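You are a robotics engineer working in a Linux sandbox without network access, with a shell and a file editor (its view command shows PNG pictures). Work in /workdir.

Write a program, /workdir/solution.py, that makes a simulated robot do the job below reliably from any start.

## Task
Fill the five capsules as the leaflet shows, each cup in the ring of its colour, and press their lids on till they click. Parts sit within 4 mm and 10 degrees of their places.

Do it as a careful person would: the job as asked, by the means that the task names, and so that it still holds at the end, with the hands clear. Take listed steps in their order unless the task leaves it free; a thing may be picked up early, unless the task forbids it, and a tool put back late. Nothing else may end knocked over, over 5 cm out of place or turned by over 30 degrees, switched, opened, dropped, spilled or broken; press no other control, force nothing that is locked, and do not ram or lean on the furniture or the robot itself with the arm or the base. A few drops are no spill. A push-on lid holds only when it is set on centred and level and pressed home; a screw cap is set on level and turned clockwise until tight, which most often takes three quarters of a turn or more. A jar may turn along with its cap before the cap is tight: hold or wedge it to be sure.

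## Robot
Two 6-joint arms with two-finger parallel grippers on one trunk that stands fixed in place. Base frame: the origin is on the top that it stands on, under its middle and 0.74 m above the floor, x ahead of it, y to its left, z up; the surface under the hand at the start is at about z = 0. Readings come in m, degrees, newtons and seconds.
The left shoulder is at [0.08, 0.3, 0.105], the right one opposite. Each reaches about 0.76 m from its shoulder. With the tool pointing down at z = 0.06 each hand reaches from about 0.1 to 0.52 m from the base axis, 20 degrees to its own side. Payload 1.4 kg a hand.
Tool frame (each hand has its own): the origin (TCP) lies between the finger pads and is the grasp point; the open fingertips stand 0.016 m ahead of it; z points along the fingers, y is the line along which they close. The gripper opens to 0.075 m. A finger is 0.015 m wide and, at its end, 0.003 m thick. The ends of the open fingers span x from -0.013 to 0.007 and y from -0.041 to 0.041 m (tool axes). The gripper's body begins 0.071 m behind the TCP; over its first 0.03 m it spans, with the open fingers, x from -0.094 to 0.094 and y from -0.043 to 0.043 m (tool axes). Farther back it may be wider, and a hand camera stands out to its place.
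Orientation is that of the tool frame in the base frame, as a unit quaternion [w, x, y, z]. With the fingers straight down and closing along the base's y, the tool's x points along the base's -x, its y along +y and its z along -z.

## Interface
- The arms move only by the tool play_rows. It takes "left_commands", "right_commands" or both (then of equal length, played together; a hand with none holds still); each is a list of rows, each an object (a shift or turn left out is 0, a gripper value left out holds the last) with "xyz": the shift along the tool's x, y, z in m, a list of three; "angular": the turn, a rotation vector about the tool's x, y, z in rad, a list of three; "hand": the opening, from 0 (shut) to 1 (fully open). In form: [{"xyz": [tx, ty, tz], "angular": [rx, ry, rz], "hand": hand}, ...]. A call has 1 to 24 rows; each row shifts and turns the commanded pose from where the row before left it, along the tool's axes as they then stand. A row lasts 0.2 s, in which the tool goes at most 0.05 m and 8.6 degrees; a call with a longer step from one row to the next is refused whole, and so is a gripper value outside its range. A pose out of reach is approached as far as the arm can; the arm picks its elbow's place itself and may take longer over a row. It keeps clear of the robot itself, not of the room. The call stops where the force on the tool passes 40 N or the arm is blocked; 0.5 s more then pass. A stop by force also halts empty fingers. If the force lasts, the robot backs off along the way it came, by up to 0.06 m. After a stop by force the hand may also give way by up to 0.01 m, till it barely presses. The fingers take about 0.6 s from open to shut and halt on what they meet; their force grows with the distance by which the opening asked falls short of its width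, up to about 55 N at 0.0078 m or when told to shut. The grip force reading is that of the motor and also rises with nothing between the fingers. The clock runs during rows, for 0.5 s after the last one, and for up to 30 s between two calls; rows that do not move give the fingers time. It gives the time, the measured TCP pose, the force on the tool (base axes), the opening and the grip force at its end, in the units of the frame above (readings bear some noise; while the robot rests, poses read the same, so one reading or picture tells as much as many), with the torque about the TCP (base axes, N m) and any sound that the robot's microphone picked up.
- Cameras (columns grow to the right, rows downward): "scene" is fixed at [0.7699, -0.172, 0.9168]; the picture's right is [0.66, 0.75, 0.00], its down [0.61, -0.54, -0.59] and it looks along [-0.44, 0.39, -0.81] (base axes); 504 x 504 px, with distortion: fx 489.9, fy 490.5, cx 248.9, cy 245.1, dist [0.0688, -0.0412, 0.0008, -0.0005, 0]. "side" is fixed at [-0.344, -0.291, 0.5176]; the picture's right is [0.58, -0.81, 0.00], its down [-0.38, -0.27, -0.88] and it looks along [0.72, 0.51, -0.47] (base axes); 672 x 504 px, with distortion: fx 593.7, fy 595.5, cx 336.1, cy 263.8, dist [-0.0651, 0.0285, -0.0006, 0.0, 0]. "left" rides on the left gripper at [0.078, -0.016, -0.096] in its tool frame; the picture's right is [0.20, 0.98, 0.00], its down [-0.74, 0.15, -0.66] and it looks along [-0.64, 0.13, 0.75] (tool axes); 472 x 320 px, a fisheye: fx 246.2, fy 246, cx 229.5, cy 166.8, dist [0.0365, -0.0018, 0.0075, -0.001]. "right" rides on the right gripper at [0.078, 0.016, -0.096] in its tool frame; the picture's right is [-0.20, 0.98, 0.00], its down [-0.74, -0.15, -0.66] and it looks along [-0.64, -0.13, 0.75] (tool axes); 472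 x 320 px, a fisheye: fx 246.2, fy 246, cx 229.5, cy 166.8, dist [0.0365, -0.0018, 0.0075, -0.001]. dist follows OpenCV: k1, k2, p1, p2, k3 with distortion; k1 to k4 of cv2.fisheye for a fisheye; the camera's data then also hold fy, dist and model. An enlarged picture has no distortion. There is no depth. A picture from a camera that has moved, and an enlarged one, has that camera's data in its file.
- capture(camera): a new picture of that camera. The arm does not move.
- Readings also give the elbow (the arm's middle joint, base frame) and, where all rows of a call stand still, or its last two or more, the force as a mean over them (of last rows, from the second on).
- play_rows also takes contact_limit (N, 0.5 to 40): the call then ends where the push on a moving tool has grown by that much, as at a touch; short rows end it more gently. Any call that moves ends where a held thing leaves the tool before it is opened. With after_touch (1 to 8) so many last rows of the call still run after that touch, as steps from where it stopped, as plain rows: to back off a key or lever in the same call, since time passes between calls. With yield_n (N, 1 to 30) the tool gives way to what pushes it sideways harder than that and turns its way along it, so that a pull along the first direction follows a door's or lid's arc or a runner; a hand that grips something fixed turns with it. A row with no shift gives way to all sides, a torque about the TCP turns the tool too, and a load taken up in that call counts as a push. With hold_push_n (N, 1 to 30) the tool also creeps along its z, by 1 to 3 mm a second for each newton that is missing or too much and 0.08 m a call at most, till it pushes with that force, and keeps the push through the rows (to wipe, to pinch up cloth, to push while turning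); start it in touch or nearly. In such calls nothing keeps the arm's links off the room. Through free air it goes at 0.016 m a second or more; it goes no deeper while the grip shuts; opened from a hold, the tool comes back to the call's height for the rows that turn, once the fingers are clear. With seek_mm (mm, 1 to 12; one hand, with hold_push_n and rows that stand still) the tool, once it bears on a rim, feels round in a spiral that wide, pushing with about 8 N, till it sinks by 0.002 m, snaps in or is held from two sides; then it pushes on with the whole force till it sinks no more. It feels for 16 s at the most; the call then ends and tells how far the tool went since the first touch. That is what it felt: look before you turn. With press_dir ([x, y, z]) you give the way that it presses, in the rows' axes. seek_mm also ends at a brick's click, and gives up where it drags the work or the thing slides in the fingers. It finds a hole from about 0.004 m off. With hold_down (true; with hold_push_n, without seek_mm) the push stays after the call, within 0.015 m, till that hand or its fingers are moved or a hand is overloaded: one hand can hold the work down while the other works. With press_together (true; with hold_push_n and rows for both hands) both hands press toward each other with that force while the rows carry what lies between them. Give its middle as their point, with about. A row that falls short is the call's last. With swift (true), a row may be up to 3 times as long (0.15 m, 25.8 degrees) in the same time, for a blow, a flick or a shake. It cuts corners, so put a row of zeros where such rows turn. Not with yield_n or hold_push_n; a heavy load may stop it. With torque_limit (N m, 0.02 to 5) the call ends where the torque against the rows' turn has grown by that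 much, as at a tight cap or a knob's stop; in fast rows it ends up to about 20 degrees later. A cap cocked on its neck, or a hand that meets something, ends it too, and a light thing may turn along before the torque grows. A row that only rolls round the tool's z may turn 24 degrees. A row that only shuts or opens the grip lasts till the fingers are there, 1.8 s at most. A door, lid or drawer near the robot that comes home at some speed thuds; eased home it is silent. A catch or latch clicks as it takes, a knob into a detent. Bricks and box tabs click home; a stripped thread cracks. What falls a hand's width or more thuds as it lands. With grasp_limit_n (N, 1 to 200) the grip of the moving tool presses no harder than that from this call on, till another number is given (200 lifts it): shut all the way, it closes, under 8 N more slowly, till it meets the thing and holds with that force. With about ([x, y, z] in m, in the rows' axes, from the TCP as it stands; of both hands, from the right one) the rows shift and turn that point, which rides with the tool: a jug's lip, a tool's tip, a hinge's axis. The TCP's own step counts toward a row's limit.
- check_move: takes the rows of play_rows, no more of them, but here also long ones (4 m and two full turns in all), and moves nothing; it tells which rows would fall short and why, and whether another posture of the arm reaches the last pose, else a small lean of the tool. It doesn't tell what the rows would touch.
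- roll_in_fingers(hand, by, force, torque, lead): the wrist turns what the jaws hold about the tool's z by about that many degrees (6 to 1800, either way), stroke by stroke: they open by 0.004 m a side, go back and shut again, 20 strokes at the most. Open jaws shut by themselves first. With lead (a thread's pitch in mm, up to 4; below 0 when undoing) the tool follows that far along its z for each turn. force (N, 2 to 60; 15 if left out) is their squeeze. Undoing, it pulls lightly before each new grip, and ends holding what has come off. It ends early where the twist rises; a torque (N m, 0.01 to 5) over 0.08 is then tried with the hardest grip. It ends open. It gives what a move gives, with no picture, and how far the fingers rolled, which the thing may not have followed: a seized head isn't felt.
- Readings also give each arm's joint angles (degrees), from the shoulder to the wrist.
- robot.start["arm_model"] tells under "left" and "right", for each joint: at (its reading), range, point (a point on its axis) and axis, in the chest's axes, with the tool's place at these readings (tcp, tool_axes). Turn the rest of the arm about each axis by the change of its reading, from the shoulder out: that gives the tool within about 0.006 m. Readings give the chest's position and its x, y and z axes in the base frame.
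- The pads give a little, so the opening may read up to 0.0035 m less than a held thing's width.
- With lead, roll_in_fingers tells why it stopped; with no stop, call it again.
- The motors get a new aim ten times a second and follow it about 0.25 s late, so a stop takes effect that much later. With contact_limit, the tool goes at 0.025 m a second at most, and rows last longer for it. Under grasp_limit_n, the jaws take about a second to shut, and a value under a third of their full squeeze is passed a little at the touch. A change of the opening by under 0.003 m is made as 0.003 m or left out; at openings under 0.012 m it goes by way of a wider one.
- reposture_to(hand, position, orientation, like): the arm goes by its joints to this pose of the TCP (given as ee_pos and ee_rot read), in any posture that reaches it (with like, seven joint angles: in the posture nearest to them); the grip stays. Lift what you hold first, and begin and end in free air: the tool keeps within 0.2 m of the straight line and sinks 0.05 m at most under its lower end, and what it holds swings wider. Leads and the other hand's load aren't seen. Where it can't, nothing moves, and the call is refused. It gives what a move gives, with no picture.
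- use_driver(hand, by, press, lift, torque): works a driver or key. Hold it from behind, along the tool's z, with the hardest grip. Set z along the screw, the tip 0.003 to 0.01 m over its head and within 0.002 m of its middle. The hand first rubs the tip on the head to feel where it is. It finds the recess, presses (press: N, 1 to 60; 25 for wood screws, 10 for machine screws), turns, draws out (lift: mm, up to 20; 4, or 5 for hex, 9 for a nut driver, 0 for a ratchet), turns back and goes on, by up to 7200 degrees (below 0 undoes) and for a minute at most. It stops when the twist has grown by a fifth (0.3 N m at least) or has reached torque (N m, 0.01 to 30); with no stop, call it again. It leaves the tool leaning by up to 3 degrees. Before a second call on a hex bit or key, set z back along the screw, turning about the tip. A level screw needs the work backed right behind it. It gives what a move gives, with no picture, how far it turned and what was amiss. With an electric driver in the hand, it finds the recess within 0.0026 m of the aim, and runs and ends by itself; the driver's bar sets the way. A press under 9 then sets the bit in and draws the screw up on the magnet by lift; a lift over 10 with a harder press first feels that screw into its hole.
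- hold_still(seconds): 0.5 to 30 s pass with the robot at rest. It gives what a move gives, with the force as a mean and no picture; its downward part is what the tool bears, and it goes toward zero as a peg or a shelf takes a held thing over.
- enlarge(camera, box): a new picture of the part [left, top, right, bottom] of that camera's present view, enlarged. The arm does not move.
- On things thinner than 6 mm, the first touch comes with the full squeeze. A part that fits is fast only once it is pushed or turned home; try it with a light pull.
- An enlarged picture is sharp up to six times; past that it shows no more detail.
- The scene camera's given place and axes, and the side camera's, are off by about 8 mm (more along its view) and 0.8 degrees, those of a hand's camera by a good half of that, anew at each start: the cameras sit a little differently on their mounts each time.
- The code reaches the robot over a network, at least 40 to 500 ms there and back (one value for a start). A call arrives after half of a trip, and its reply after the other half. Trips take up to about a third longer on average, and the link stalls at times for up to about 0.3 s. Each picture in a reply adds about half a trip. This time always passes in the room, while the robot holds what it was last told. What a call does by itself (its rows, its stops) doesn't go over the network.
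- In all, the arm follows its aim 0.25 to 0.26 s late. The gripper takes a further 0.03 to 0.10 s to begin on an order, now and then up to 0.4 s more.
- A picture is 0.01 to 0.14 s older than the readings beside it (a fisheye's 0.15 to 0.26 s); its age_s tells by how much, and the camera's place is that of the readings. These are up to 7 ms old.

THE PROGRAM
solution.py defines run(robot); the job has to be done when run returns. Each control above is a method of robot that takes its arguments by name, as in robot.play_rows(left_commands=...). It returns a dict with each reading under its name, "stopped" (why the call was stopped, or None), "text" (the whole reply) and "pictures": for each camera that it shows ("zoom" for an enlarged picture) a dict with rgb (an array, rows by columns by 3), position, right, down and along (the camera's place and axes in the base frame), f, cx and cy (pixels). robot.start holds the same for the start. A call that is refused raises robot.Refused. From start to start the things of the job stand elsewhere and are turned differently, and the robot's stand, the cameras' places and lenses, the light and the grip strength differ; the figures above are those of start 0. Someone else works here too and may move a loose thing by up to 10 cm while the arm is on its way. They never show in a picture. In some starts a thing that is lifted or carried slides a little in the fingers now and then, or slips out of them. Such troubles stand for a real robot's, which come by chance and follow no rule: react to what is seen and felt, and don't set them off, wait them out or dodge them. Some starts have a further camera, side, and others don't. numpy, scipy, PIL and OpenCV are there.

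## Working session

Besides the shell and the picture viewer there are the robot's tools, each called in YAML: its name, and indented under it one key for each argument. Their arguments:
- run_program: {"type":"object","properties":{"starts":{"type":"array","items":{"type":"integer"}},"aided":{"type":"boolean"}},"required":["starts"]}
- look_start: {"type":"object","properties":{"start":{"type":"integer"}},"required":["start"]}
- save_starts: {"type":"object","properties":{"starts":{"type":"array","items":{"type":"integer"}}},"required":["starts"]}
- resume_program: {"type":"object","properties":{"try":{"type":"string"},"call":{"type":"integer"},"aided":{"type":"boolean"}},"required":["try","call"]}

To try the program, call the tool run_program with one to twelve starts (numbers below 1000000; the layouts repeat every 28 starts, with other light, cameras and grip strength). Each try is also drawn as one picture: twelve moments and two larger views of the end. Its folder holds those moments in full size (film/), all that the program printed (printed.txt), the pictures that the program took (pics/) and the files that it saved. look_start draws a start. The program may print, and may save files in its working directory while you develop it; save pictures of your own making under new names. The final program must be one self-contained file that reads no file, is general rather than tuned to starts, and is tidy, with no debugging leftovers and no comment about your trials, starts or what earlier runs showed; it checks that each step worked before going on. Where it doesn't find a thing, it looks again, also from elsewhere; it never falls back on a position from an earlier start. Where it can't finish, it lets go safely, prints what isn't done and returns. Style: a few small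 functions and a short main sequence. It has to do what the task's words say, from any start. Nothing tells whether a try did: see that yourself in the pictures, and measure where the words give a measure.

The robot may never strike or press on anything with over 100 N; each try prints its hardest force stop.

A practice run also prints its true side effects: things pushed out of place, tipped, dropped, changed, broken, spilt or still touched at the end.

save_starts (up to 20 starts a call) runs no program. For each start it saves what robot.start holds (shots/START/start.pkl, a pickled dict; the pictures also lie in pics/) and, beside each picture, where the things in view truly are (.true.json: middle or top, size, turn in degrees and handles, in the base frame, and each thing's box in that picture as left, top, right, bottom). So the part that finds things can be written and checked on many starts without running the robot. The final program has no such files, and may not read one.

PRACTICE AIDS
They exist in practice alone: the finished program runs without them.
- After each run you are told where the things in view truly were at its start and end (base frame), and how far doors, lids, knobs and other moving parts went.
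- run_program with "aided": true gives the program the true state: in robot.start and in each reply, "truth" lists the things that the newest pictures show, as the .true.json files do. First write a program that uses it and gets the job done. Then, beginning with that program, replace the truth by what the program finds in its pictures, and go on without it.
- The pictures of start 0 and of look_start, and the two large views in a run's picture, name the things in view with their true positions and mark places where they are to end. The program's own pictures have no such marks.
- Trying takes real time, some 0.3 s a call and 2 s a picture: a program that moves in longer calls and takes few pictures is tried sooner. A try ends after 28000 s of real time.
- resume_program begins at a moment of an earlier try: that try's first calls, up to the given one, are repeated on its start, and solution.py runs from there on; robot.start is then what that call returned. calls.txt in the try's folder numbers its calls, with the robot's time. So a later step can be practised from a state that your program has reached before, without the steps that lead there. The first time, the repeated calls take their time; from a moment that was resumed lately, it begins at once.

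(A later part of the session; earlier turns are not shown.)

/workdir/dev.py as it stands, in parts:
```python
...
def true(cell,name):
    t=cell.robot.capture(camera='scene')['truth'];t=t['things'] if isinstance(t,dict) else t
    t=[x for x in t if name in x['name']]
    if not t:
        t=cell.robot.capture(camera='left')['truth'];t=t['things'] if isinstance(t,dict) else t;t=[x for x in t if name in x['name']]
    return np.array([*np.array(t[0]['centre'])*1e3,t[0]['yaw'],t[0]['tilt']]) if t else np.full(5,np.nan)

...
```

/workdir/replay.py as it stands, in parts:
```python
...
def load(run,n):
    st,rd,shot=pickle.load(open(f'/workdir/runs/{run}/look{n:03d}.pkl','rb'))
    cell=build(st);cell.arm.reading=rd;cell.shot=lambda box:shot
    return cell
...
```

```bash
cd /workdir && cat p2_arm.py
```

```text
# ---------------------------------------------------------------- the arm

def hand_axes(heading, tilt):
    """Fingers down, leaning by tilt towards the heading; the camera is on the side away from it."""
    return about_z(heading) @ turn([0, -np.radians(tilt), 0]) @ np.diag([-1., 1, -1])


def likeness(poses, others):
    a, b = (np.array([np.r_[p[:3, 3] / 0.35, p[:3, :3].ravel() / 2.5] for p in group]) for group in (poses, others))
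    return np.exp(-((a[:, None] - b) ** 2).sum(2))


class Arm:
    """The left arm, moved in the frame of the fitted parts; it learns how far its readings are off that frame."""
    JOINTS = [0, 1, 3, 4, 5, 6]
    STICTION = np.radians([0.47, 1.35, 1.1, 1.1, 1.05, 0.8])    # by which each joint trails its command
    SCATTER = np.radians([0.15, 0.15, 0.22, 0.15, 0.13, 0.13])  # with which it comes to rest
    STIFFNESS = np.array([80, 80, 80, 10, 10, 10])            # N m per rad
    SLACK = np.radians([5, 5, 39, 5, 5, 8])                   # kept from the joints' ends and a stretched elbow

    def __init__(self, robot):
        model, chest = robot.start['arm_model']['left'], np.array(robot.start['chest position'])
        self.robot, self.reading = robot, robot.start
        self.rest = np.radians(model['at'])[self.JOINTS]
        self.limits = np.radians(model['range'])[self.JOINTS].T
        self.points = np.array(model['point'])[self.JOINTS] + chest
        self.axes = np.array([axis / np.linalg.norm(axis) for axis in np.array(model['axis'])[self.JOINTS]])
        self.rest_pose = pose_of(model['tcp'] + chest, turn(turn_of(np.array(model['tool_axes']).T)))
        self.command = self.goal = self.read_pose()
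        self.lag, self.sag = self.STICTION.copy(), np.zeros(6)
        self.backlash, self.slop = np.zeros(6), np.zeros(6)   # the gears' play, and where in it each joint stands
        self.seen_at, self.errors, self.weights = [], [], None

    def read_pose(self):
        w, x, y, z = self.reading['left_ee_rot']
        return pose_of(self.reading['left_ee_pos'], Rotation.from_quat([x, y, z, w]).as_matrix())

    def motors(self):
        return self.inverse(self.read_pose(), np.radians(self.reading['left_joint angles'])[self.JOINTS])[0]

    def joints(self):
        return self.motors() + self.slop

    def with_slop(self, read_pose):
        return nudged(read_pose, self.forward(self.motors())[1] @ self.slop)

    @property
    def pose(self):
        return nudged(self.with_slop(self.read_pose()), self.error_at(self.goal))

    @property
    def opening(self):
        return self.reading['left_opening']

    def learn(self, true_pose, read_pose):
        self.goal = true_pose
        self.seen_at.append(true_pose)
        self.errors.append(difference(true_pose, self.with_slop(read_pose)))
        kernel = 1 + likeness(self.seen_at, self.seen_at)
        self.weights = np.linalg.solve(kernel + 0.02 * np.eye(len(kernel)), self.errors)

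    def error_at(self, pose):
        """A smooth fit to all errors seen so far, which passes through the last one."""
        if not self.errors:
            return np.zeros(6)
        alike = likeness([pose, self.seen_at[-1]], self.seen_at)
        there, last = (1 + alike) @ self.weights
        return there + (self.errors[-1] - last) * alike[0, -1] ** 6

    def as_read(self, pose):
        return nudged(pose, -self.error_at(pose))

    def forward(self, joints):
        """The tool's pose and its Jacobian."""
        chain, axes, points = np.eye(4), [], []
        for axis, point, angle in zip(self.axes, self.points, joints - self.rest):
            axes.append(chain[:3, :3] @ axis)
            points.append(placed(chain, point))
            chain = chain @ nudged(np.eye(4), np.r_[0, 0, 0, axis * angle], point)
        pose = chain @ self.rest_pose
        return pose, np.c_[np.cross(axes, pose[:3, 3] - points), axes].T

    def inverse(self, pose, joints):
        """The joints that come nearest to a pose, and by how much they miss it."""
        scale = np.array([1, 1, 1, 0.2, 0.2, 0.2])
        for _ in range(30):
            reached, jacobian = self.forward(joints)
            miss, jacobian = difference(pose, reached) * scale, jacobian * scale[:, None]
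            if np.linalg.norm(miss) < 1e-5:
                break
            step = np.linalg.solve(jacobian.T @ jacobian + 1e-5 * np.eye(6), jacobian.T @ miss)
            joints = np.clip(joints + step * min(1, 0.4 / np.abs(step).max()), *self.limits)
        return joints, np.linalg.norm(miss)

    def reaches(self, pose):
        joints, miss = self.inverse(self.as_read(pose), self.rest)
        slack = np.minimum(joints - self.limits[0], self.limits[1] - joints)
        return miss < MM and np.all(slack > self.SLACK)

    def azimuth(self, position):
        return bearing(position - self.points[0])

    def within_reach(self, pose):
        """The pose, leant outward as far as the arm needs to get there."""
        axis = about_z(self.azimuth(pose[:3, 3])) @ [0, -1, 0]
        for lean in range(0, 40, 3):
            leant = nudged(pose, np.r_[0, 0, 0, axis * np.radians(lean)])
            if self.reaches(leant):
                return leant
        raise Trouble('that is out of reach')

    def play(self, commands, **options):
        """Take the commanded pose through these poses, then let the arm come to rest."""
        rows = []
        for command in commands:
            step = difference(command, self.command)
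            count = steps_for(step, 0.045, 8)
            for _ in range(count):
                shift, angular = step.reshape(2, 3) @ self.command[:3, :3] / count
                rows.append({'xyz': shift.tolist(), 'angular': angular.tolist()})
                self.command = nudged(self.command, step / count)
        for first in range(0, len(rows), 24):
            self.reading = self.robot.play_rows(left_commands=rows[first:first + 24], **options)
            if self.reading['stopped']:
                reason = self.reading['stopped']
                self.anchor()
                raise Trouble(reason)

    def anchor(self):
        """Make the place where the arm stands its commanded one; rows alone let the command drift."""
        self.command = self.forward(self.motors() + self.sag)[0]
        self.reading = self.robot.reposture_to(
            hand='left', position=self.command[:3, 3].tolist(), like=self.reading['left_joint angles'],
            orientation=np.roll(Rotation.from_matrix(self.command[:3, :3]).as_quat(), 1).tolist())

    def follow(self, path, free=True):
        """Go through these joint angles, commanding each joint ahead by as much as it trails, then slacken."""
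        start, way, commands = self.joints(), np.zeros(6), []
        for joints, after in zip([start] + path, path):
            way = np.where(np.abs(after - joints) > np.radians(0.02), np.sign(after - joints), way)
            commands += [] if commands else [joints + 0.7 * way * self.lag]
            commands.append(after + way * (self.lag + self.backlash / 2))
        commands += [commands[-1], commands[-1], path[-1]]
        self.play([self.forward(np.clip(joints + self.sag, *self.limits))[0] for joints in commands])
        linked = start if len(path) == 1 else path[-1] - way * np.minimum(np.abs(path[-1] - path[-3:][0]), 0.02)
        self.slop = np.clip(linked - self.motors(), -self.backlash / 2, self.backlash / 2)
        if free:
            short = np.clip(path[-1] + way * self.backlash / 2 - self.motors(), -0.015, 0.015) * np.abs(way)
            self.sag += 0.15 * short
            self.lag = np.clip(self.lag + 0.1 * short * way, self.STICTION / 2, self.STICTION * 2)

    def go(self, *goals, pace=0.03, free=True):
        """Move along straight lines; free is false if the hand may meet something."""
        path, here = [self.joints()], self.with_slop(self.read_pose())
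        for goal in goals:
            step = difference(self.as_read(goal), here)
            count = steps_for(step, pace, 6)
            for share in [*np.arange(1, count) / count, *([1 - 0.3 / count] if goal is goals[-1] else []), 1]:
                path.append(self.inverse(nudged(here, step * share), path[-1])[0])
            here = nudged(here, step)
        self.goal = goals[-1]
        self.follow(path[1:], free)

    def trim(self, goal, free=True):
        """A small move; joints that would add more scatter than they mend are left where they stick."""
        joints, miss = self.joints(), weighed(goal, difference(goal, self.pose))
        jacobian, options = weighed(goal, self.forward(joints)[1]), []
        for used in itertools.product((0, 1), repeat=6):
            step = np.linalg.lstsq(jacobian * used, miss, rcond=1e-6)[0]
            scatter = np.sum((jacobian * self.SCATTER * used) ** 2)
            options.append((np.sum((jacobian @ step - miss) ** 2) + scatter, step))
        self.goal = goal
        step = min(options, key=lambda option: option[0])[1]
        count = steps_for(miss * (1, 1, 1, 0, 0, 0), 0.003, 1)
        if step.any():
            self.follow([joints + step * (k + 1) / count for k in range(count)], free)

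    def settle(self, goal, tolerance):
        """Go to a pose near by, and trim till the readings say that the arm is there."""
        if distance(goal, self.pose) > 5 * MM:
            self.go(goal, pace=0.01)
        for _ in range(4):
            if distance(goal, self.pose) > tolerance:
                self.trim(goal)

    def press(self, pose, point, forces):
        """Stand at a pose and bear straight down on a point, with one of these forces after the other."""
        joints = self.inverse(self.as_read(pose), self.joints())[0]
        torque = self.forward(joints)[1].T @ np.r_[0, 0, -1, np.cross(point - pose[:3, 3], [0, 0, -1])]
        lead = self.sag + np.sign(torque) * self.lag * (0, 1, 1, 0, 0, 0)
        self.goal = pose
        self.play([self.forward(joints + lead + torque * force / self.STIFFNESS)[0] for force in forces])

    def grip(self, opening, force=20):
        rows = [{'hand': float(min(opening / FULL_OPENING, 1))}, {}]
        self.reading = self.robot.play_rows(left_commands=rows, grasp_limit_n=force)


def steps_for(step, shift, degrees):
    return max(1, int(np.ceil(max(np.linalg.norm(step[:3]) / shift, np.degrees(np.linalg.norm(step[3:])) / degrees))))


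def weighed(tool, step):
    """A step of the tool as a shift at the fingertips, its height and its turn counting less."""
    shift = step[:3] + np.cross(step[3:], 0.02 * tool[:3, 2], axis=0)
    return np.diag([1, 1, 0.6, 0.03, 0.03, 0.02]) @ np.concatenate([shift, step[3:]])


def distance(tool, other):
    return np.linalg.norm(weighed(tool, difference(tool, other)))
```

```bash
cd /workdir && cat p3_job.py
```

```text
# ---------------------------------------------------------------- finding the parts

CLOSE_BOX, WIDE_BOX, FINGER_BOX = [101, 0, 361, 260], [76, 0, 396, 320], [131, 50, 331, 250]
TRAVEL_HEIGHT = 0.13


class Cell:
    """The arm, its camera and what is known of the parts."""

    def __init__(self, robot):
        self.robot, self.arm = robot, Arm(robot)
        self.rings = {colour: Thing(f'{colour} ring', colour, SHAPES['ring'], PLATE) for colour in LEAFLET}
        self.cups = {colour: Thing(f'{colour} cup', colour, SHAPES['cup']) for colour in LEAFLET}
        self.toys = {colour: Thing(toy, TOY_COLOURS[toy], SHAPES[toy]) for colour, toy in LEAFLET.items()}
        self.lids = [Thing('lid', 'white', SHAPES['lid']) for _ in LEAFLET]
        self.things = [*self.rings.values(), *self.cups.values(), *self.lids, *self.toys.values()]
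        self.lid_of = {}
        self.held = self.hold = self.white = self.mount = self.told_mount = None

    def shot(self, box):
        return self.robot.enlarge(camera='left', box=box)['pictures']['zoom']

    def around_shoulder(self, azimuth, height):
        centre = self.arm.points[0] * (1, 1, 0)
        return pose_of(centre + about_z(azimuth) @ (0.3, 0, height), hand_axes(azimuth, 0))

    def calibrate(self):
        """Find the camera's colour cast, and its place on the hand by the outline of the fingers."""
        for azimuth in (30, 45, 15):
            self.arm.go(self.around_shoulder(azimuth, 0.12))
            shot = self.shot(FINGER_BOX)
            self.white = white_of(shot['rgb'])
            view = View(shot, self.white)
            view.pose = self.told_mount = np.linalg.inv(self.arm.read_pose()) @ view.pose
            tips = Thing('fingertips', 'dark', Shape(finger_shape(self.arm.opening).parts[::3], 0, 0), pose=np.eye(4))
            fit(view, {tips: FIXED}, spread(8, 8, 0.5, 0.5), reaches=(60, 60, 40, 40, 20, 20, 10, 10, 6, 4, 3, 3))
            self.mount = view.pose
            if tips.match > 0.75:
                return
        raise Trouble("the fingers can't be made out in the hand camera")

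    def view(self, box=CLOSE_BOX):
        """A new picture, with the camera where it is expected, and the tool's pose as read at that moment."""
        view = View(self.shot(box), self.white)
        read = view.pose @ np.linalg.inv(self.told_mount)
        view.pose = nudged(read, self.arm.error_at(self.arm.goal)) @ self.mount
        self.attach(view)
        return view, read

    def attach(self, view):
        """Put the fingers, and what they hold, where the view's camera has them."""
        tool = view.pose @ np.linalg.inv(self.mount)
        view.fingers = [Thing('fingers', 'dark', finger_shape(self.arm.opening), pose=tool)]
        if self.held:
            self.held.pose = tool @ self.hold
            view.fingers.append(self.held)

    def standing(self):
        return [thing for thing in self.things if thing.pose is not None and thing is not self.held]

    def holder_yaw(self):
        left, right = self.rings['green'].pose, self.rings['blue'].pose
        return 0 if left is None or right is None else bearing(right[:3, 3] - left[:3, 3])

    def look(self):
        """Take a picture and bring the hand's pose and those of the parts in view up to date."""
        view, read = self.view()
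        known = [thing for thing in self.standing() if in_view(view, thing)]
        if known:
            self.register(view, known)
        found = self.search_missing(view, known)
        spreads = {thing: spread(10 if thing in found else 1.5, 0.1, 0.1, 8) for thing in known}
        before = [thing.pose for thing in known]
        fit(view, spreads, spread(4, 4, 1, 1), known)
        self.attach(view)
        for thing, pose in zip(known, before):
            thing.pose = thing.pose if thing.match > 0.4 else pose
        if any(thing.match > 0.5 and thing.shown > 0.3 for thing in known):
            self.arm.learn(view.fingers[0].pose, read)
        if self.held:
            self.follow_held(view)
        return view

    def register(self, view, known):
        """Fit the camera to the known things, and forget the place of those that are no longer there."""
        expected = view.pose
        for reach in (0.02, 0.04):
            view.pose = expected.copy()
            align(view, known, reach)
            self.attach(view)
            fit(view, dict.fromkeys(known, spread(0.2, 0.1, 0.1, 1)), spread(6, 6, 1.5, 1.5), known, (16, 12, 8))
            self.attach(view)
            fit(view, dict.fromkeys(known, spread(1, 0.1, 0.1, 5)), spread(4, 4, 1, 1), known, (8, 6, 4))
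            self.attach(view)
            if sum(thing.match * thing.shown for thing in known) > 0.4 * sum(thing.shown for thing in known):
                break
        for thing in [thing for thing in known if thing.shown > 0.6 and thing.match < 0.3 and thing.cover < 0.6]:
            thing.pose = None
            known.remove(thing)

    def search_missing(self, view, known):
        found, board = [], board_in(view)
        for thing in self.things:
            if thing.pose is None:
                search(view, thing, known, board, self.holder_yaw())
                if thing.pose is not None:
                    found.append(thing)
                    known.append(thing)
        return found

    def follow_held(self, view):
        """Refit the held thing, which may have slid; the picture tells little about its distance."""
        thing, view.fingers = self.held, view.fingers[:1]
        depth = 0.6 if thing.shape.radius > 20 else 0.2
        fit(view, {thing: spread(3, depth, 1.5, 1.5)}, FIXED, (), (14, 10, 6, 4, 3, 3), view.pose[:3, :3])
        if thing.match > 0.4:
            self.hold = np.linalg.inv(view.fingers[0].pose) @ thing.pose

    def find_board(self):
        """Points along the middle of the board, from a sweep of wide pictures."""
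        ground = np.stack(np.meshgrid(np.arange(-0.1, 0.8, 0.005), np.arange(-0.45, 0.9, 0.005), [BOARD]), -1)[:, :, 0]
        wood = np.zeros(ground.shape[:2], bool)
        for azimuth in (10, -30, -70):
            self.arm.go(self.around_shoulder(azimuth, 0.16))
            view, _ = self.view(WIDE_BOX)
            wood |= (sample(view.masks['wood'], view.project(ground)) > 0.5) & (view.local(ground)[..., 2] > 0.05)
        count, labels, stats, _ = cv2.connectedComponentsWithStats(np.uint8(wood))
        if count < 2:
            raise Trouble("the board isn't in sight")
        points = ground[labels == 1 + stats[1:, cv2.CC_STAT_AREA].argmax()]
        middle = points.mean(0)
        axis = np.linalg.svd(points - middle, full_matrices=False)[2][0]
        first, last = np.percentile((points - middle) @ axis, [8, 92])
        spots = [middle + axis * along for along in np.linspace(first, last, int((last - first) / 0.11) + 2)]
        return spots if self.arm.azimuth(spots[0]) < self.arm.azimuth(spots[-1]) else spots[::-1]

    def look_at(self, spot):
        heading = self.arm.azimuth(spot)
        self.arm.go(self.arm.within_reach(pose_of([*spot[:2], TRAVEL_HEIGHT], hand_axes(heading, 8))))
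        return self.look()

    def measure_backlash(self):
        """Come to one pose from both sides and see how the hand's true place differs."""
        arm = self.arm
        joints, loose = arm.joints(), [0, 3, 4, 5]
        for side in (1, -1):
            arm.follow([joints + np.radians(side * offset) for offset in (1, 2, 2, 1, 0.4, 0)])
            self.look()
        scale = np.array([1, 1, 1, 0.3, 0.3, 0.3])
        jacobian, gap = arm.forward(joints)[1] * scale[:, None], (arm.errors[-2] - arm.errors[-1]) * scale
        arm.backlash[loose] = np.clip(np.linalg.lstsq(jacobian[:, loose], gap)[0], 0, np.radians(0.8))

    def survey(self):
        self.spots = self.find_board()
        for k, spot in enumerate(self.spots):
            self.look_at(spot)
            if k == len(self.spots) // 2:
                self.measure_backlash()

    def locate(self, thing):
        """Look along the board, beginning near by, till the thing's place is known."""
        here = self.arm.pose[:3, 3]
        for spot in sorted(self.spots, key=lambda spot: np.linalg.norm(spot - here)):
            if thing.pose is None:
                self.look_at(spot)
        if thing.pose is None:
            raise Trouble(f"the {thing.name} can't be found")

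    def inspect(self, thing, goal):
        """Look at a thing that was just let go; returns how far it is off its goal, in mm and degrees."""
        view = self.look()
        thing.pose = goal()
        known = [other for other in self.standing() if in_view(view, other)]
        if thing.shape.drop:
            poses = [nudged(goal(), np.array([x, y, 0, 0, 0, 0]) * MM) for x, y in ((0, 0), (4, 0), (-4, 0), (0, 4), (0, -4))]
            best_fit(view, thing, poses, spread(4, 0.3, 0.3, 15), known)
        else:
            best_fit(view, thing, [goal()], spread(2, 1, 6, 1), known)
        if thing.match < 0.4:
            thing.pose = None
        step = difference(thing.place, goal())
        return np.linalg.norm(step[:2]) / MM, np.degrees(np.linalg.norm(step[3:]))

    # ------------------------------------------------------------ handling

    def clearance(self, tool, opening, apart_from):
        """The least gap between the fingers or the camera at this pose and the things that stand around."""
        side = opening / MM / 2
        fingers = [(x, y * (side + thick), 16 - up) for y in (-1, 1)
                   for up, back, thick in ((0, -5, 3), (12, -15, 5), (24, -25, 7)) for x in (7, back / 2, back)]
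        points = placed(tool, np.array(fingers + [(94, y, -80) for y in (-40, -16, 10)]) * MM)
        gaps = [np.maximum(np.linalg.norm((points - thing.position)[:, :2], axis=1) - thing.shape.radius * MM,
                           points[:, 2] - thing.position[2] - thing.shape.height * MM).min()
                for thing in self.standing() if thing not in apart_from and thing.floor == BOARD]
        return min(gaps + [1])

    def plan_grasp(self, thing, goal):
        """The tool's pose in the thing's frame: within reach at both ends, clear of neighbours, facing outward."""
        shape, options = thing.shape, []
        for heading in shape.headings:
            for tilt in range(12 if shape.radius > 20 else 20, 44, 3):
                axes = hand_axes(heading, tilt)
                grasp = pose_of((shape.grip - axes @ (0.8, 0, 16)) * MM, axes)
                off = abs(wrapped(yaw_of(thing.place) + heading - self.arm.azimuth(thing.position)))
                gap = self.clearance(thing.place @ grasp, open_width(thing), [thing])
                options.append((off / 8 + tilt + 4 * max(0, 7 - gap / MM), grasp))
        for _, grasp in sorted(options, key=lambda option: option[0]):
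            ends = [thing.place @ grasp] + ([goal @ grasp] if shape.symmetry else [])
            if all(self.arm.reaches(raised(end, up)) for end in ends for up in (0.025, 0)):
                return grasp
        raise Trouble(f"the {thing.name} can't be reached")

    def travel(self, target, height=TRAVEL_HEIGHT):
        """Up, across and to above a pose."""
        self.arm.anchor()
        here = self.arm.pose
        stops = [here] if np.linalg.norm(difference(target, here)[:2]) > 0.02 and here[2, 3] < height - 0.015 else []
        self.arm.go(*[self.arm.within_reach(raised(pose, height - pose[2, 3])) for pose in stops + [target]])

    def steer(self, target, tolerance, looks=3):
        """Go to a pose given as a function of what is seen, looking and correcting till the hand is there."""
        for _ in range(looks):
            self.arm.settle(target(), tolerance)
            self.look()
            if distance(target(), self.arm.pose) < 1.3 * tolerance:
                return True
        return False

    def pick(self, thing, goal):
        if self.held is thing:
            return
        self.locate(thing)
        self.arm.grip(open_width(thing))
        self.travel(thing.place @ self.plan_grasp(thing, goal()))
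        self.look()
        grasp = self.plan_grasp(thing, goal())
        above = (thing.shape.height - thing.shape.grip[2] + 8) * MM
        self.steer(lambda: raised(thing.place @ grasp, above), 2 * MM)
        self.steer(lambda: thing.place @ grasp, 1.2 * MM)
        self.arm.grip(0, GRIP_FORCE)
        if not self.grips(thing):
            raise Trouble(f"the fingers didn't get hold of the {thing.name}")
        expected = thing.place
        self.look()
        self.held, self.hold = thing, np.linalg.inv(self.arm.pose) @ (expected if thing.pose is None else thing.pose)

    def grips(self, thing):
        return -8 < self.arm.opening / MM - thing.shape.width < 3

    def carry(self, goal, above):
        """Bring the held thing to stand over its goal; returns the function that gives the tool's pose there."""
        def tool(height):
            pose = goal()
            if not self.held.shape.symmetry:
                pose = pose_of(pose[:3, 3], about_z(self.arm.azimuth(pose[:3, 3]) + 180 - yaw_of(np.linalg.inv(self.hold))))
            return raised(pose, height) @ np.linalg.inv(self.hold)
        self.travel(tool(0))
        self.look()
        self.steer(lambda: tool(above), 1 * MM, 4)
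        return tool

    def release(self, opening, pose):
        thing = self.held
        self.arm.grip(opening)
        self.held, thing.floor, thing.pose = None, pose[2, 3], pose
        self.arm.go(self.arm.within_reach(raised(self.arm.pose, 0.035)), pace=0.012)

    def recover(self):
        """After a trouble: see whether the fingers still hold something, and get clear of the parts."""
        if self.held and not self.grips(self.held):
            self.held.pose, self.held.floor, self.held = None, BOARD, None
        if not self.held:
            self.arm.grip(min(self.arm.opening + 0.008, FULL_OPENING))
        self.travel(self.arm.pose)
        self.look()


GRIP_FORCE = 15


def open_width(thing):
    return (thing.shape.width + 11) * MM


def set_cup(cell, colour):
    cup, ring = cell.cups[colour], cell.rings[colour]

    def goal():
        return pose_of(ring.position)
    cell.locate(ring)
    cell.pick(cup, goal)
    tool = cell.carry(goal, 0.012)
    cell.arm.go(tool(0.003), pace=0.004, free=False)
    cell.arm.press(tool(0), ring.position, [0, 1, 1, 1])
    cell.arm.anchor()
    cell.release(0.056, goal())
    off, tilt = cell.inspect(cup, goal)
    if off > 2.5 or tilt > 4:
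        raise Trouble(f'the {cup.name} is {off:.1f} mm and {tilt:.0f} degrees off')


def put_toy(cell, colour):
    toy, cup = cell.toys[colour], cell.cups[colour]
    cell.locate(cup)
    cell.locate(toy)
    yaw = yaw_of(toy.place)
    yaw += wrapped(cell.holder_yaw() - yaw, toy.shape.symmetry) if toy.shape.symmetry else 0

    def goal():
        return pose_of(cup.position + (0, 0, CUP_FLOOR), about_z(yaw))
    cell.pick(toy, goal)
    tool = cell.carry(goal, 0.03)
    cell.arm.go(tool(toy.shape.drop * MM), pace=0.004, free=False)
    cell.look()
    if np.linalg.norm((toy.position - cup.position)[:2]) > 1.3 * MM:
        level = cell.arm.pose[2, 3]
        cell.steer(lambda: raised(tool(0), level - tool(0)[2, 3]), 1 * MM, 2)
    cell.release(cell.arm.opening + 0.004, goal())
    azimuth = cell.arm.azimuth(cup.position)
    cell.arm.go(cell.arm.within_reach(pose_of(cup.position + about_z(azimuth) @ [0.035, 0, 0.09], hand_axes(azimuth, 0))))
    off, turned = cell.inspect(toy, goal)
    if off > 3.5 or turned > 8:
        print(f'the {toy.name} is {off:.1f} mm and {turned:.0f} degrees off')


def close_capsule(cell, colour):
    cup, arm = cell.cups[colour], cell.arm
    cell.locate(cup)

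    def goal():
        return pose_of(cup.position + (0, 0, LID_SEAT))
    if colour not in cell.lid_of:
        spare = [lid for lid in cell.lids if lid not in cell.lid_of.values()]
        cell.lid_of[colour] = max(spare, key=lambda lid: 0 if lid.pose is None else np.linalg.norm(lid.position - cup.position))
    lid = cell.lid_of[colour]
    cell.pick(lid, goal)
    tool = cell.carry(goal, 0.010)
    arm.go(tool(0.002), pace=0.004, free=False)
    cell.release(0.056, goal())
    off, tilt = cell.inspect(lid, goal)
    if off > 2.5 or tilt > 5:
        raise Trouble(f'the lid is {off:.1f} mm and {tilt:.0f} degrees off the {cup.name}')
    arm.grip(0)

    def on_top(height):
        axes = hand_axes(arm.azimuth(cup.position), 12)
        return pose_of(placed(lid.place, np.array([0, 0, 0.026])) + (0, 0, height) - axes @ (0.0008, 0, 0.016), axes)
    cell.steer(lambda: on_top(0.008), 1.2 * MM)
    arm.go(on_top(0.002), pace=0.004, free=False)
    point = placed(lid.place, np.array([0, 0, 0.026]))
    for force in (8, 14, 18, 21, 25, 29, 34):
        arm.press(on_top(0), point, np.linspace(0 if force == 8 else force - 3, force, 3).tolist() + [force] * 2)
        snapped = 'heard' in arm.reading['text']
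        if snapped:
            break
    arm.press(on_top(0), point, np.linspace(force, 0, 6))
    arm.anchor()
    arm.go(raised(arm.pose, 0.03), pace=0.012)
    arm.grip(0.056)
    off, tilt = cell.inspect(lid, goal)
    if not snapped:
        raise Trouble(f"the lid didn't click on the {cup.name}")


def attempt(cell, step, colour):
    for _ in range(3):
        try:
            step(cell, colour)
            return True
        except Trouble as trouble:
            print(f'{step.__name__} {colour}: {trouble}')
            cell.recover()
    return False
```

```bash
cd /workdir && cat dbg.py dev.py main.py replay.py ev.py sheet.py sh2.py t11.py; ls; nproc
```

```text
def overlay(view, things, rgb=None):
    I=np.clip(255*view.image**.75,0,255).astype(np.uint8).copy()
    things=[t for t in things if t.pose is not None and in_view(view,t)]
    near=distance_map(view,things)
    for t in things:
        for e,P,n in outline(view,t,near):
            for u in view.project(P): cv2.circle(I,tuple(u.round().astype(int)),1,(0,255,255),-1)
        u=view.project(t.position); cv2.putText(I,'%d'%(100*t.match),tuple(u.round().astype(int)),0,0.45,(0,0,0),3); cv2.putText(I,'%d'%(100*t.match),tuple(u.round().astype(int)),0,0.45,(255,255,255),1)
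    for f in view.fingers:
        for e,P,u in silhouettes(view,f): cv2.polylines(I,[np.int32(u.round())],True,(255,0,255),1)
    return I

# ================= dev harness
import pickle, os, time
np.set_printoptions(precision=1,suppress=True,linewidth=200)
U=np.array([1e3]*3+[57.3]*3)
class Spy:
    def __init__(s,robot): s.__dict__.update(r=robot,n=0,last=None)
    def __getattr__(s,k):
        f=getattr(s.r,k)
        if k in('start','Refused'): return f
        def g(**a):
            s.n+=1;r=f(**a)
            with open('log.pkl','ab') as o: pickle.dump((s.n,k,a,{q:x for q,x in r.items() if q!='pictures'}),o)
            if k=='enlarge': s.zoom=r['pictures']['zoom']
            if r.get('truth'): s.truth=r['truth']
            if k not in('enlarge','capture'):
                s.last=r
                extra=[l for l in r['text'].split('\n') if not l.startswith(('left_','right_','chest','time','left joints','right joints'))]
                if r['stopped'] or any(w in r['text'].lower() for w in('sound','click','thud','heard')): print('  [%d] TEXT'%s.n,extra)
            return r
        return g
_look=Cell.look
def look(s):
    t0=time.process_time();goal=s.arm.goal;pre=s.arm.pose;was={t:t.pose is not None for t in s.things}
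    st=state(s);v=_look(s);n=s.robot.n
    pickle.dump((st,{k:x for k,x in s.arm.reading.items() if k!='pictures'},s.robot.zoom),open('look%03d.pkl'%n,'wb'))
    inv=[t for t in s.things if t.pose is not None and in_view(v,t)]
    print(' [%d] look %.1fs miss'%(n,time.process_time()-t0),difference(goal,s.arm.pose)*U,'jump',difference(s.arm.pose,pre)*U,
      ('hold %s m%.2f'%(np.r_[s.hold[:3,3]*1e3,(s.held.pose[:2,2])*57.3],s.held.match) if s.held else ''),
      ' '.join(('+' if t.pose is not None else '-')+t.name for t in s.things if was[t]!=(t.pose is not None)),
      ' '.join('%s?%.2f'%(t.name,t.match) for t in inv if t.match<.45 and t.shown>.4))
    cv2.imwrite('L%03d.jpg'%n,overlay(v,s.things)[...,::-1])
    return v
Cell.look=look
_grip=Arm.grip
def grip(s,o,*a):
    _grip(s,o,*a);print(' [%d] grip %.1f -> %.1f mm, %.1f N'%(s.robot.n,o*1e3,s.opening*1e3,s.reading['left_grip_force']))
Arm.grip=grip
def state(cell):
    return pickle.dumps(dict(cell={k:v for k,v in cell.__dict__.items() if k not in('robot','arm','things','rings','cups','toys','lids','held','lid_of')},lid_of={c:cell.things.index(l) for c,l in cell.lid_of.items()},arm={k:v for k,v in cell.arm.__dict__.items() if k not in('reading','robot')},
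      things=[{k:v for k,v in t.__dict__.items() if k!='shape'} for t in cell.things],held=cell.things.index(cell.held) if cell.held else None))
def save(cell,tag):
    open('state%03d.pkl'%cell.robot.n,'wb').write(state(cell))
    print('== %s: call %d, t=%.0f'%(tag,cell.robot.n,cell.arm.reading['time']))
def build(st):
    d=pickle.loads(st)
    class R: start=pickle.load(open('/workdir/shots/1/start.pkl','rb'))
    cell=Cell(R);cell.__dict__.update(d['cell']);cell.arm.__dict__.update(d['arm'])
    for t,e in zip(cell.things,d['things']): t.__dict__.update(e)
    cell.lid_of={c:cell.things[i] for c,i in d.get('lid_of',{}).items()}
    cell.held=None if d['held'] is None else cell.things[d['held']]
    return cell
def restore(robot,run,n):
    cell=build(open('/workdir/runs/%s/state%03d.pkl'%(run,n),'rb').read())
    cell.robot=cell.arm.robot=Spy(robot);cell.robot.n=n
    cell.arm.reading=cell.robot.hold_still(seconds=0.5)
    if cell.arm.lag.ndim>1: cell.arm.lag=Arm.STICTION.copy();cell.arm.sag=np.zeros(6);cell.arm.anchor()
    return cell
def dump(cell):
    if cell.rings['green'].pose is None: return
    R=about_z(cell.holder_yaw());o=cell.rings['pink'].position-R@[0,.032,0]
    print('MAP yaw %.1f'%cell.holder_yaw(),'; '.join('%s %s'%(t.name,'?' if t.pose is None else str(((t.position-o)@R)[:2]*1e3)+(' %.0f'%wrapped(yaw_of(t.pose)-cell.holder_yaw()) if t.shape.symmetry else '')) for t in cell.things))

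_trim=Arm.trim
def trim(s,goal,*a,**k):
    b=difference(goal,s.pose)*U;_trim(s,goal,*a,**k)
    if VERBOSE: print('      trim',b[:3],'->',difference(goal,s.pose)*U)
Arm.trim=trim
VERBOSE=False

def true(cell,name):
    t=cell.robot.capture(camera='scene')['truth'];t=t['things'] if isinstance(t,dict) else t
    t=[x for x in t if name in x['name']]
    if not t:
        t=cell.robot.capture(camera='left')['truth'];t=t['things'] if isinstance(t,dict) else t;t=[x for x in t if name in x['name']]
    return np.array([*np.array(t[0]['centre'])*1e3,t[0]['yaw'],t[0]['tilt']]) if t else np.full(5,np.nan)

def truth(cell,names=None,tag=''):
    r=cell.robot.capture(camera='scene');t=r.get('truth')
    if not t: return
    t=t['things'] if isinstance(t,dict) else t
    old=getattr(cell.robot,'_t',None) if False else TRUE.get('t')
    key=lambda x:(x['name'],tuple(x['centre']),round(x['yaw']),x['tilt'])
    seen=TRUE.setdefault('seen',set());new=[x for x in t if key(x) not in seen];first=not seen;seen.update(map(key,t))
    if not first: print('   TRUE',tag,'; '.join('%s %s y%.0f t%s'%(x['name'].replace(' capsule',''),np.array(x['centre'])*1e3,x['yaw'],x['tilt']) for x in new))
TRUE={}
_inspect=Cell.inspect
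def inspect(s,t,goal):
    r=_inspect(s,t,goal);print('   inspect',t.name,difference(t.pose,goal())*U,'m%.2f s%.2f'%(t.match,t.shown));return r
Cell.inspect=inspect
_recover=Cell.recover
def recover(s):
    print('TROUBLE call',s.robot.n,'held',s.held and s.held.name,'tool',s.arm.pose[:3,3]*1e3,'opening',s.arm.opening)
    save(s,'trouble');_recover(s);truth(s,tag='after trouble')
Cell.recover=recover
def T(robot,names,tag):
    t=robot.capture(camera='scene')['truth'];t=t['things'] if isinstance(t,dict) else t
    print(tag,'; '.join('%s %s y%.0f t%s'%(x['name'].replace(' capsule',''),np.array(x['centre'])*1e3,x['yaw'],x['tilt']) for x in t if any(n in x['name'] for n in names) and x['centre'][2]>.035))
def P(r): print({k[5:]:r[k] for k in('left_ee_pos','left_contact_force','left_opening','left_grip_force')})
def run(robot):
    s=robot.start;P(s);N=['die','pink']
    T(robot,N,'before')
    for f in(6,3,1):
        r=robot.play_rows(left_commands=[{'hand':0.},{},{}],grasp_limit_n=f);P(r);T(robot,N,'eased %d'%f)
    r=robot.play_rows(left_commands=[{'hand':(r['left_opening']+.0035)/.075},{}],grasp_limit_n=1);P(r);T(robot,N,'opened')
import sys,glob
exec(''.join(open(f).read() for f in('p1_vision.py','p2_arm.py','p3_job.py','dbg.py','dev.py')))
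from mont import mont
def load(run,n):
    st,rd,shot=pickle.load(open(f'/workdir/runs/{run}/look{n:03d}.pkl','rb'))
    cell=build(st);cell.arm.reading=rd;cell.shot=lambda box:shot
    return cell
def relook(run,n):
    cell=load(run,n);return cell,_look(cell)
if __name__=='__main__':
    ims=[]
    for a in sys.argv[1:]:
        run,n=a.split(':');cell,v=relook(run,int(n));ims.append(overlay(v,cell.things))
        print(a,[(t.name,round(float(t.match),2),round(float(t.shown),2)) for t in cell.things if t.pose is not None and in_view(v,t)])
    mont(ims,min(3,len(ims)),'v/a.png')
import sys,re
for run in sys.argv[1].split(','):
    lo,hi=(map(int,sys.argv[2].split('-')) if len(sys.argv)>2 else (0,9999));full=len(sys.argv)>3
    print('#####',run);n=0
    for l in open(f'runs/{run}/printed.txt'):
        l=l.rstrip()
        m=re.match(r'\s*\[(\d+)\]',l)
        if m: n=int(m.group(1))
        if not l.strip() or not lo<=n<=hi: continue
        if ' look ' in l and not full:
            ch=re.findall(r' [+-](?:lid|\w+ ring|\w+ cup|die|car|duck|ball|star)',l)
            if ch: print(' [%d]'%n,''.join(ch))
        elif ' grip ' in l and not full: continue
        elif l.strip() in('TRUE','TRUE after trouble') or l.startswith('== trouble'): continue
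        else: print(re.sub(r'\s+',' ',l).replace('. ',' ').replace('.]',']')[:330])
import sys,glob,cv2
from mont import mont
run=sys.argv[1];fs=sorted(glob.glob(f'runs/{run}/L*.jpg'))
a=sys.argv[2:]
if len(a)==1 and '-' in a[0]:
    lo,hi=map(int,a[0].split('-'));fs=[f for f in fs if lo<=int(f.split('/L')[-1][:-4])<=hi]
else: fs=[f'runs/{run}/L{int(x):03d}.jpg' for x in a]
ims=[]
for f in fs[:12]:
    I=cv2.imread(f)[...,::-1].copy();cv2.putText(I,f.split('/L')[-1][:-4],(5,465),0,0.8,(255,255,0),2);ims.append(I)
mont(ims,min(len(ims),3 if len(ims)<=9 else 4),'v/a.png')
import sys,cv2
from mont import mont
ims=[]
for a in sys.argv[1:]:
    run,ns=a.split(':')
    for n in ns.split(','):
        I=cv2.imread(f'runs/{run}/L{int(n):03d}.jpg')[...,::-1].copy();cv2.putText(I,run.split('start')[1]+':'+n,(5,465),0,0.7,(255,255,0),2);ims.append(I)
mont(ims,min(len(ims),3 if len(ims)<=9 else 4),'v/a.png')
from replay import *
def looks(run,name,held=False):
    out=[]
    for f in sorted(glob.glob(f'runs/{run}/look*.pkl')):
        n=int(f.split('look')[-1][:-4]);c=load(run,n);t=[t for t in c.things if t.name==name][0]
        if t.pose is not None and t.floor==BOARD and np.linalg.norm(c.arm.goal[:2,3]-t.position[:2])<.02 and c.held is None: out.append(n)
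    return out
def crop(c,v,t,half=55,Z=3,model=True):
    u=v.project(t.position+[0,0,t.shape.height*.0005]);x0,y0=np.clip(u-half,0,472-2*half).astype(int)
    I=cv2.resize(np.uint8(np.clip(v.image[y0:y0+2*half,x0:x0+2*half]**.7,0,1)*255),None,fx=Z,fy=Z,interpolation=cv2.INTER_CUBIC)
    if model:
        for e,P,u in silhouettes(v,t): cv2.polylines(I,[np.int32(((u-[x0,y0]+.5)*Z).round())],True,(0,255,255),1)
    return I
if __name__=='__main__':
    ims=[]
    for run in('025_start12','025_start8','025_start5'):
        for name in('duck','car'):
            L=looks(run,name);print(run,name,L)
            for n in L[:3]:
                c,v=relook(run,n);t=[t for t in c.things if t.name==name][0]
                if t.pose is None: continue
                print(n,'%.0f %.2f'%(yaw_of(t.pose)-c.holder_yaw(),t.match),end='; ');ims.append(crop(c,v,t))
            print()
    mont(ims,6,'v/a.png')
ba.py
dbg.py
dev.py
ev.py
fingfit.py
fr.py
lib0.py
main.py
mk.sh
mont.py
mounts.pkl
old
p1_vision.py
p2_arm.py
p3_job.py
pics
poses.pkl
replay.py
runs
sh2.py
shapefit.py
sheet.py
shots
solution.py
start0
t10.py
t11.py
t12.py
t13.py
t4.py
t5.py
t6.py
t7.py
t8.py
t9.py
v
vis0.py
2
```

```bash
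cd /workdir && python sh2.py 025_start8:$(ls runs/025_start8/L*.jpg | sed 's/.*L\([0-9]*\).jpg/\1/' | awk 'NR%36==3' | head -9 | paste -sd,) && ls runs | tail -14 && ls runs/025_start8 | grep -v '^L\|^look\|^state'; cat mont.py
```

```text
022_start1
023_start1
024_start1
025_start10
025_start11
025_start12
025_start16
025_start3
025_start5
025_start6
025_start8
026_start8
027_start8
028_start8
calls.txt
film
film.png
pics
printed.txt
solution.py
import pickle,sys,cv2,numpy as np
def load(s): return pickle.load(open(f'shots/{s}/start.pkl','rb'))
def mont(ims,n,out):
    h=max(i.shape[0] for i in ims); w=max(i.shape[1] for i in ims)
    r=(len(ims)+n-1)//n
    M=np.zeros((r*h,n*w,3),np.uint8)
    for k,i in enumerate(ims): M[k//n*h:k//n*h+i.shape[0],k%n*w:k%n*w+i.shape[1]]=i
    cv2.imwrite(out,M[...,::-1])
if __name__=='__main__':
    cam=sys.argv[1]; ims=[]
    for s in sys.argv[4:]:
        i=load(s)['pictures'][cam]['rgb'].copy(); cv2.putText(i,s,(5,25),0,0.9,(255,0,0),2); ims.append(i)
    mont(ims,int(sys.argv[2]),sys.argv[3])
```

View /workdir/v/a.png

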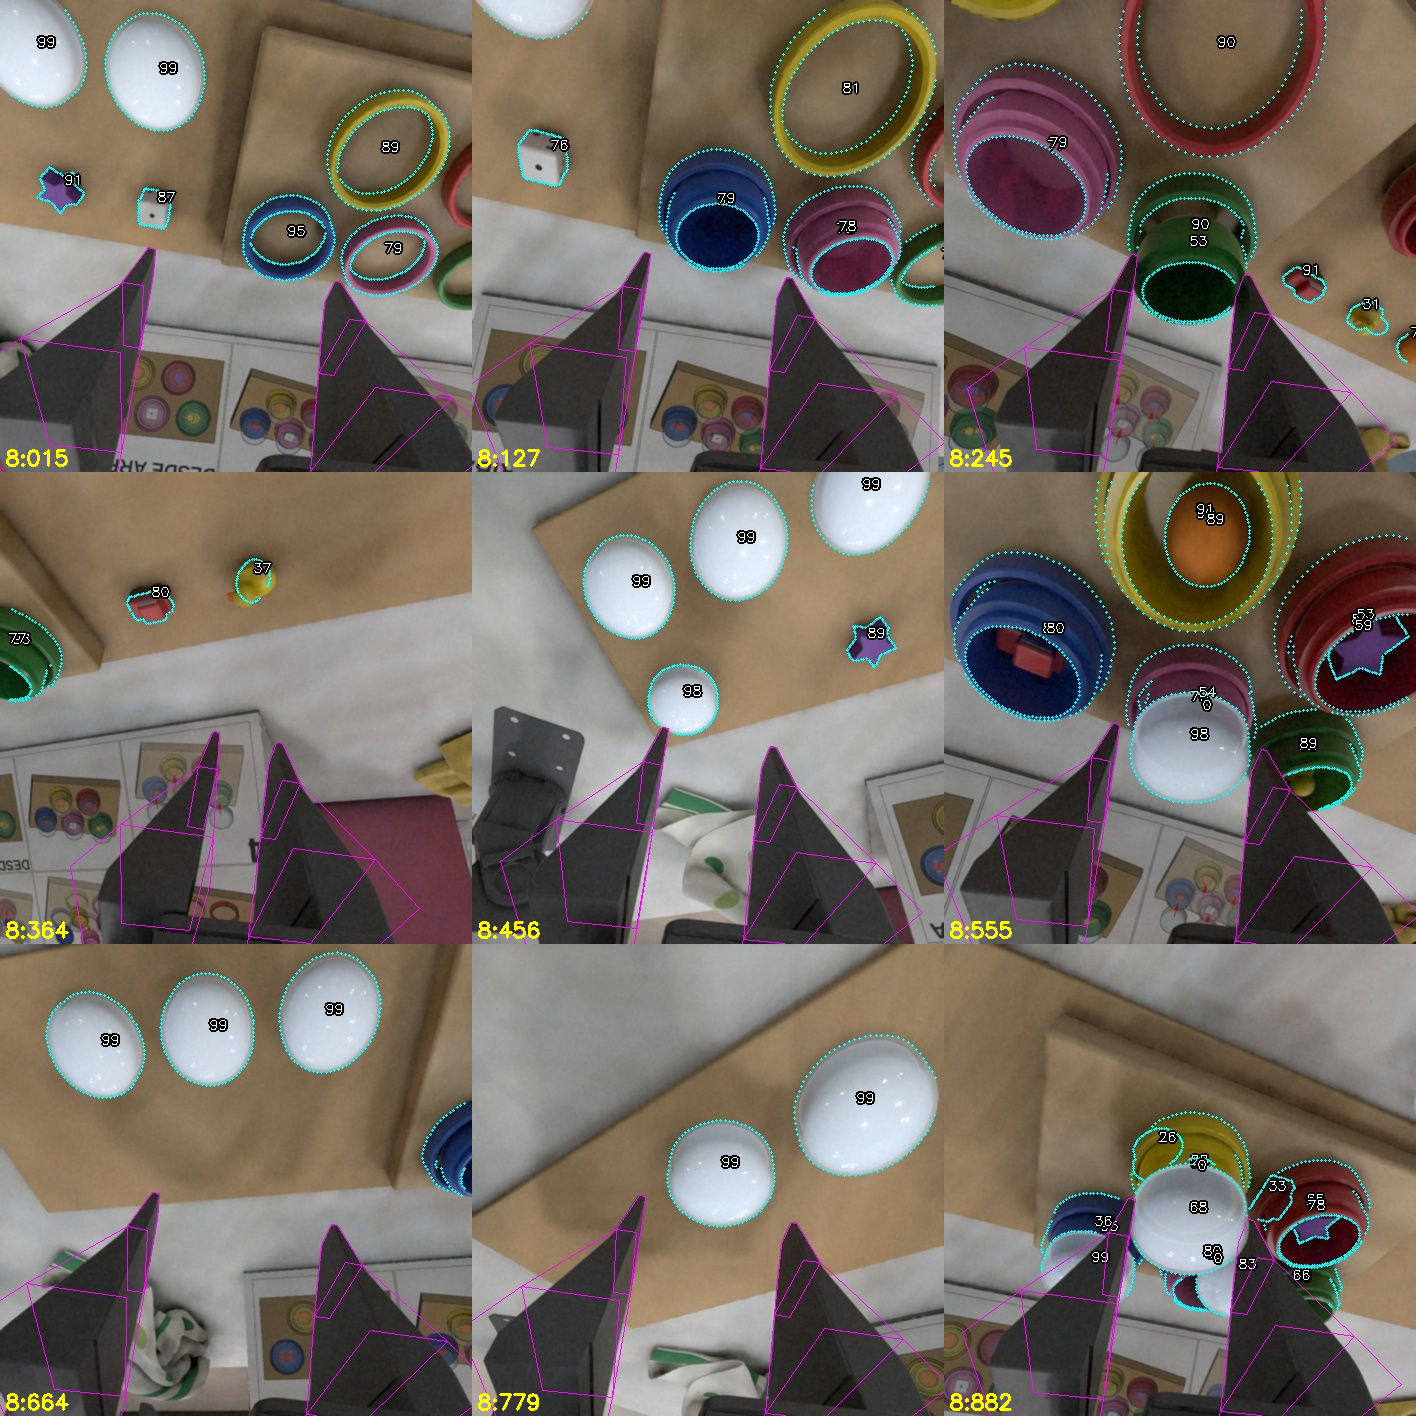

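View /workdir/start0/pics/000_scene.png

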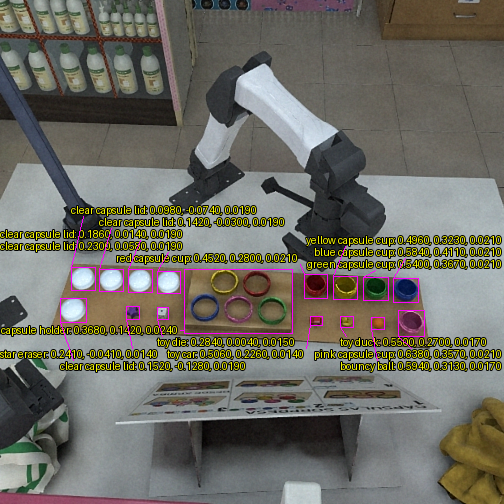

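```bash
cd /workdir && python - <<'E'
import json
t=json.load(open('shots/1/pics/000_scene.true.json')) if False else None
import glob
f=glob.glob('shots/1/**/*scene*.true.json',recursive=True)[0]
t=json.load(open(f));t=t['things'] if isinstance(t,dict) else t
for x in t: print({k:v for k,v in x.items() if k not in('box',)})
E
for s in 3 5 8 11 12; do echo "# $s"; grep -B1 '== put_toy' runs/025_start$s/printed.txt | grep TRUE | sed 's/  */ /g' | cut -c1-200; done; ls runs/025_start8/pics | head -5; ls runs/025_start8/pics | wc -l
```

```text
{'name': 'capsule holder', 'centre': [0.368, 0.141, 0.024], 'size': [0.215, 0.135, 0.035], 'yaw': -135.0, 'tilt': 0, 'foot_top_z': [0.006, 0.041]}
{'name': 'green capsule cup', 'centre': [0.54, 0.367, 0.021], 'size': [0.048, 0.048, 0.029], 'yaw': -135.0, 'tilt': 0, 'foot_top_z': [0.006, 0.035]}
{'name': 'toy duck', 'centre': [0.549, 0.269, 0.017], 'size': [0.023, 0.018, 0.022], 'yaw': -135.0, 'tilt': 0, 'foot_top_z': [0.006, 0.028]}
{'name': 'pink capsule cup', 'centre': [0.637, 0.357, 0.021], 'size': [0.048, 0.048, 0.029], 'yaw': -135.0, 'tilt': 0, 'foot_top_z': [0.006, 0.035]}
{'name': 'toy die', 'centre': [0.284, 0.004, 0.015], 'size': [0.018, 0.018, 0.018], 'yaw': -135.0, 'tilt': 0, 'foot_top_z': [0.006, 0.024]}
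{'name': 'blue capsule cup', 'centre': [0.583, 0.411, 0.021], 'size': [0.048, 0.048, 0.029], 'yaw': -135.0, 'tilt': 0, 'foot_top_z': [0.006, 0.035]}
{'name': 'toy car', 'centre': [0.506, 0.226, 0.014], 'size': [0.025, 0.015, 0.016], 'yaw': -135.0, 'tilt': 0, 'foot_top_z': [0.006, 0.022]}
{'name': 'red capsule cup', 'centre': [0.452, 0.279, 0.021], 'size': [0.048, 0.048, 0.029], 'yaw': -135.0, 'tilt': 0, 'foot_top_z': [0.006, 0.035]}
{'name': 'star eraser', 'centre': [0.241, -0.041, 0.014], 'size': [0.026, 0.024, 0.015], 'yaw': -135.0, 'tilt': 0, 'foot_top_z': [0.006, 0.021]}
{'name': 'yellow capsule cup', 'centre': [0.496, 0.323, 0.021], 'size': [0.048, 0.048, 0.029], 'yaw': -135.0, 'tilt': 0, 'foot_top_z': [0.006, 0.035]}
{'name': 'bouncy ball', 'centre': [0.593, 0.313, 0.017], 'size': [0.024, 0.024, 0.023], 'yaw': -135.0, 'tilt': 0, 'foot_top_z': [0.006, 0.029]}
{'name': 'clear capsule lid', 'centre': [0.152, -0.128, 0.019], 'size': [0.049, 0.049, 0.026], 'yaw': -135.0, 'tilt': 0, 'foot_top_z': [0.006, 0.032]}
{'name': 'clear capsule lid', 'centre': [0.23, 0.057, 0.019], 'size': [0.049, 0.049, 0.026], 'yaw': -135.0, 'tilt': 0, 'foot_top_z': [0.006, 0.032]}
{'name': 'clear capsule lid', 'centre': [0.186, 0.013, 0.019], 'size': [0.049, 0.049, 0.026], 'yaw': -135.0, 'tilt': 0, 'foot_top_z': [0.006, 0.032]}
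{'name': 'clear capsule lid', 'centre': [0.142, -0.03, 0.019], 'size': [0.049, 0.049, 0.026], 'yaw': -135.0, 'tilt': 0, 'foot_top_z': [0.006, 0.032]}
{'name': 'clear capsule lid', 'centre': [0.098, -0.074, 0.019], 'size': [0.049, 0.049, 0.026], 'yaw': -135.0, 'tilt': 0, 'foot_top_z': [0.006, 0.032]}
# 3
 TRUE 
 TRUE 
 TRUE 
 TRUE red cup [371. 187. 43.] y-151 t0; star eraser [369. 188. 39.] y-136 t0
 TRUE toy die [389. 122. 40.] y-134 t0
# 5
 TRUE 
 TRUE 
 TRUE 
 TRUE 
 TRUE capsule holder [368. 142. 24.] y-135 t0; pink cup [390. 120. 43.] y-164 t0; toy die [389. 122. 40.] y-135 t0
# 8
 TRUE bouncy ball [324. 141. 42.] y-160 t0
 TRUE toy duck [439. 164. 42.] y19 t0; red cup [370. 188. 44.] y-153 t4
 TRUE 
 TRUE red cup [370. 188. 43.] y-152 t0; star eraser [372. 186. 39.] y-133 t0
 TRUE pink cup [390. 120. 43.] y172 t0; toy die [395. 124. 40.] y-126 t0
# 11
 TRUE 
 TRUE green cup [438. 168. 43.] y-175 t0; toy duck [437. 166. 42.] y-138 t0; yellow cup [162. -66. 24.] y154 t14; bouncy ball [168. -71. 22.] y102 t79; clear lid [140. -26. 19.] y-137 t0
 TRUE 
 TRUE toy car [342. 72. 41.] y-141 t24; star eraser [366. 197. 36.] y-134 t0
 TRUE pink cup [389. 122. 43.] y-172 t0; toy die [393. 123. 40.] y-138 t0; blue cup [346. 68. 47.] y170 t23; toy car [342. 73. 41.] y-141 t23; red cup [246. 22. 30.] y40 t137; bouncy ball [162. -67. 2
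# 12
 TRUE yellow cup [321. 139. 43.] y-169 t0; bouncy ball [321. 139. 42.] y-177 t0
 TRUE toy duck [438. 169. 42.] y-121 t0
 TRUE 
 TRUE toy duck [438. 168. 42.] y-121 t0; red cup [369. 186. 43.] y-159 t0; star eraser [371. 187. 39.] y-139 t0; yellow cup [321. 138. 43.] y-169 t0
 TRUE toy die [388. 119. 40.] y-138 t0; star eraser [370. 187. 39.] y-139 t0
000_left.json
000_left.png
000_right.json
000_right.png
000_scene.json
680
```

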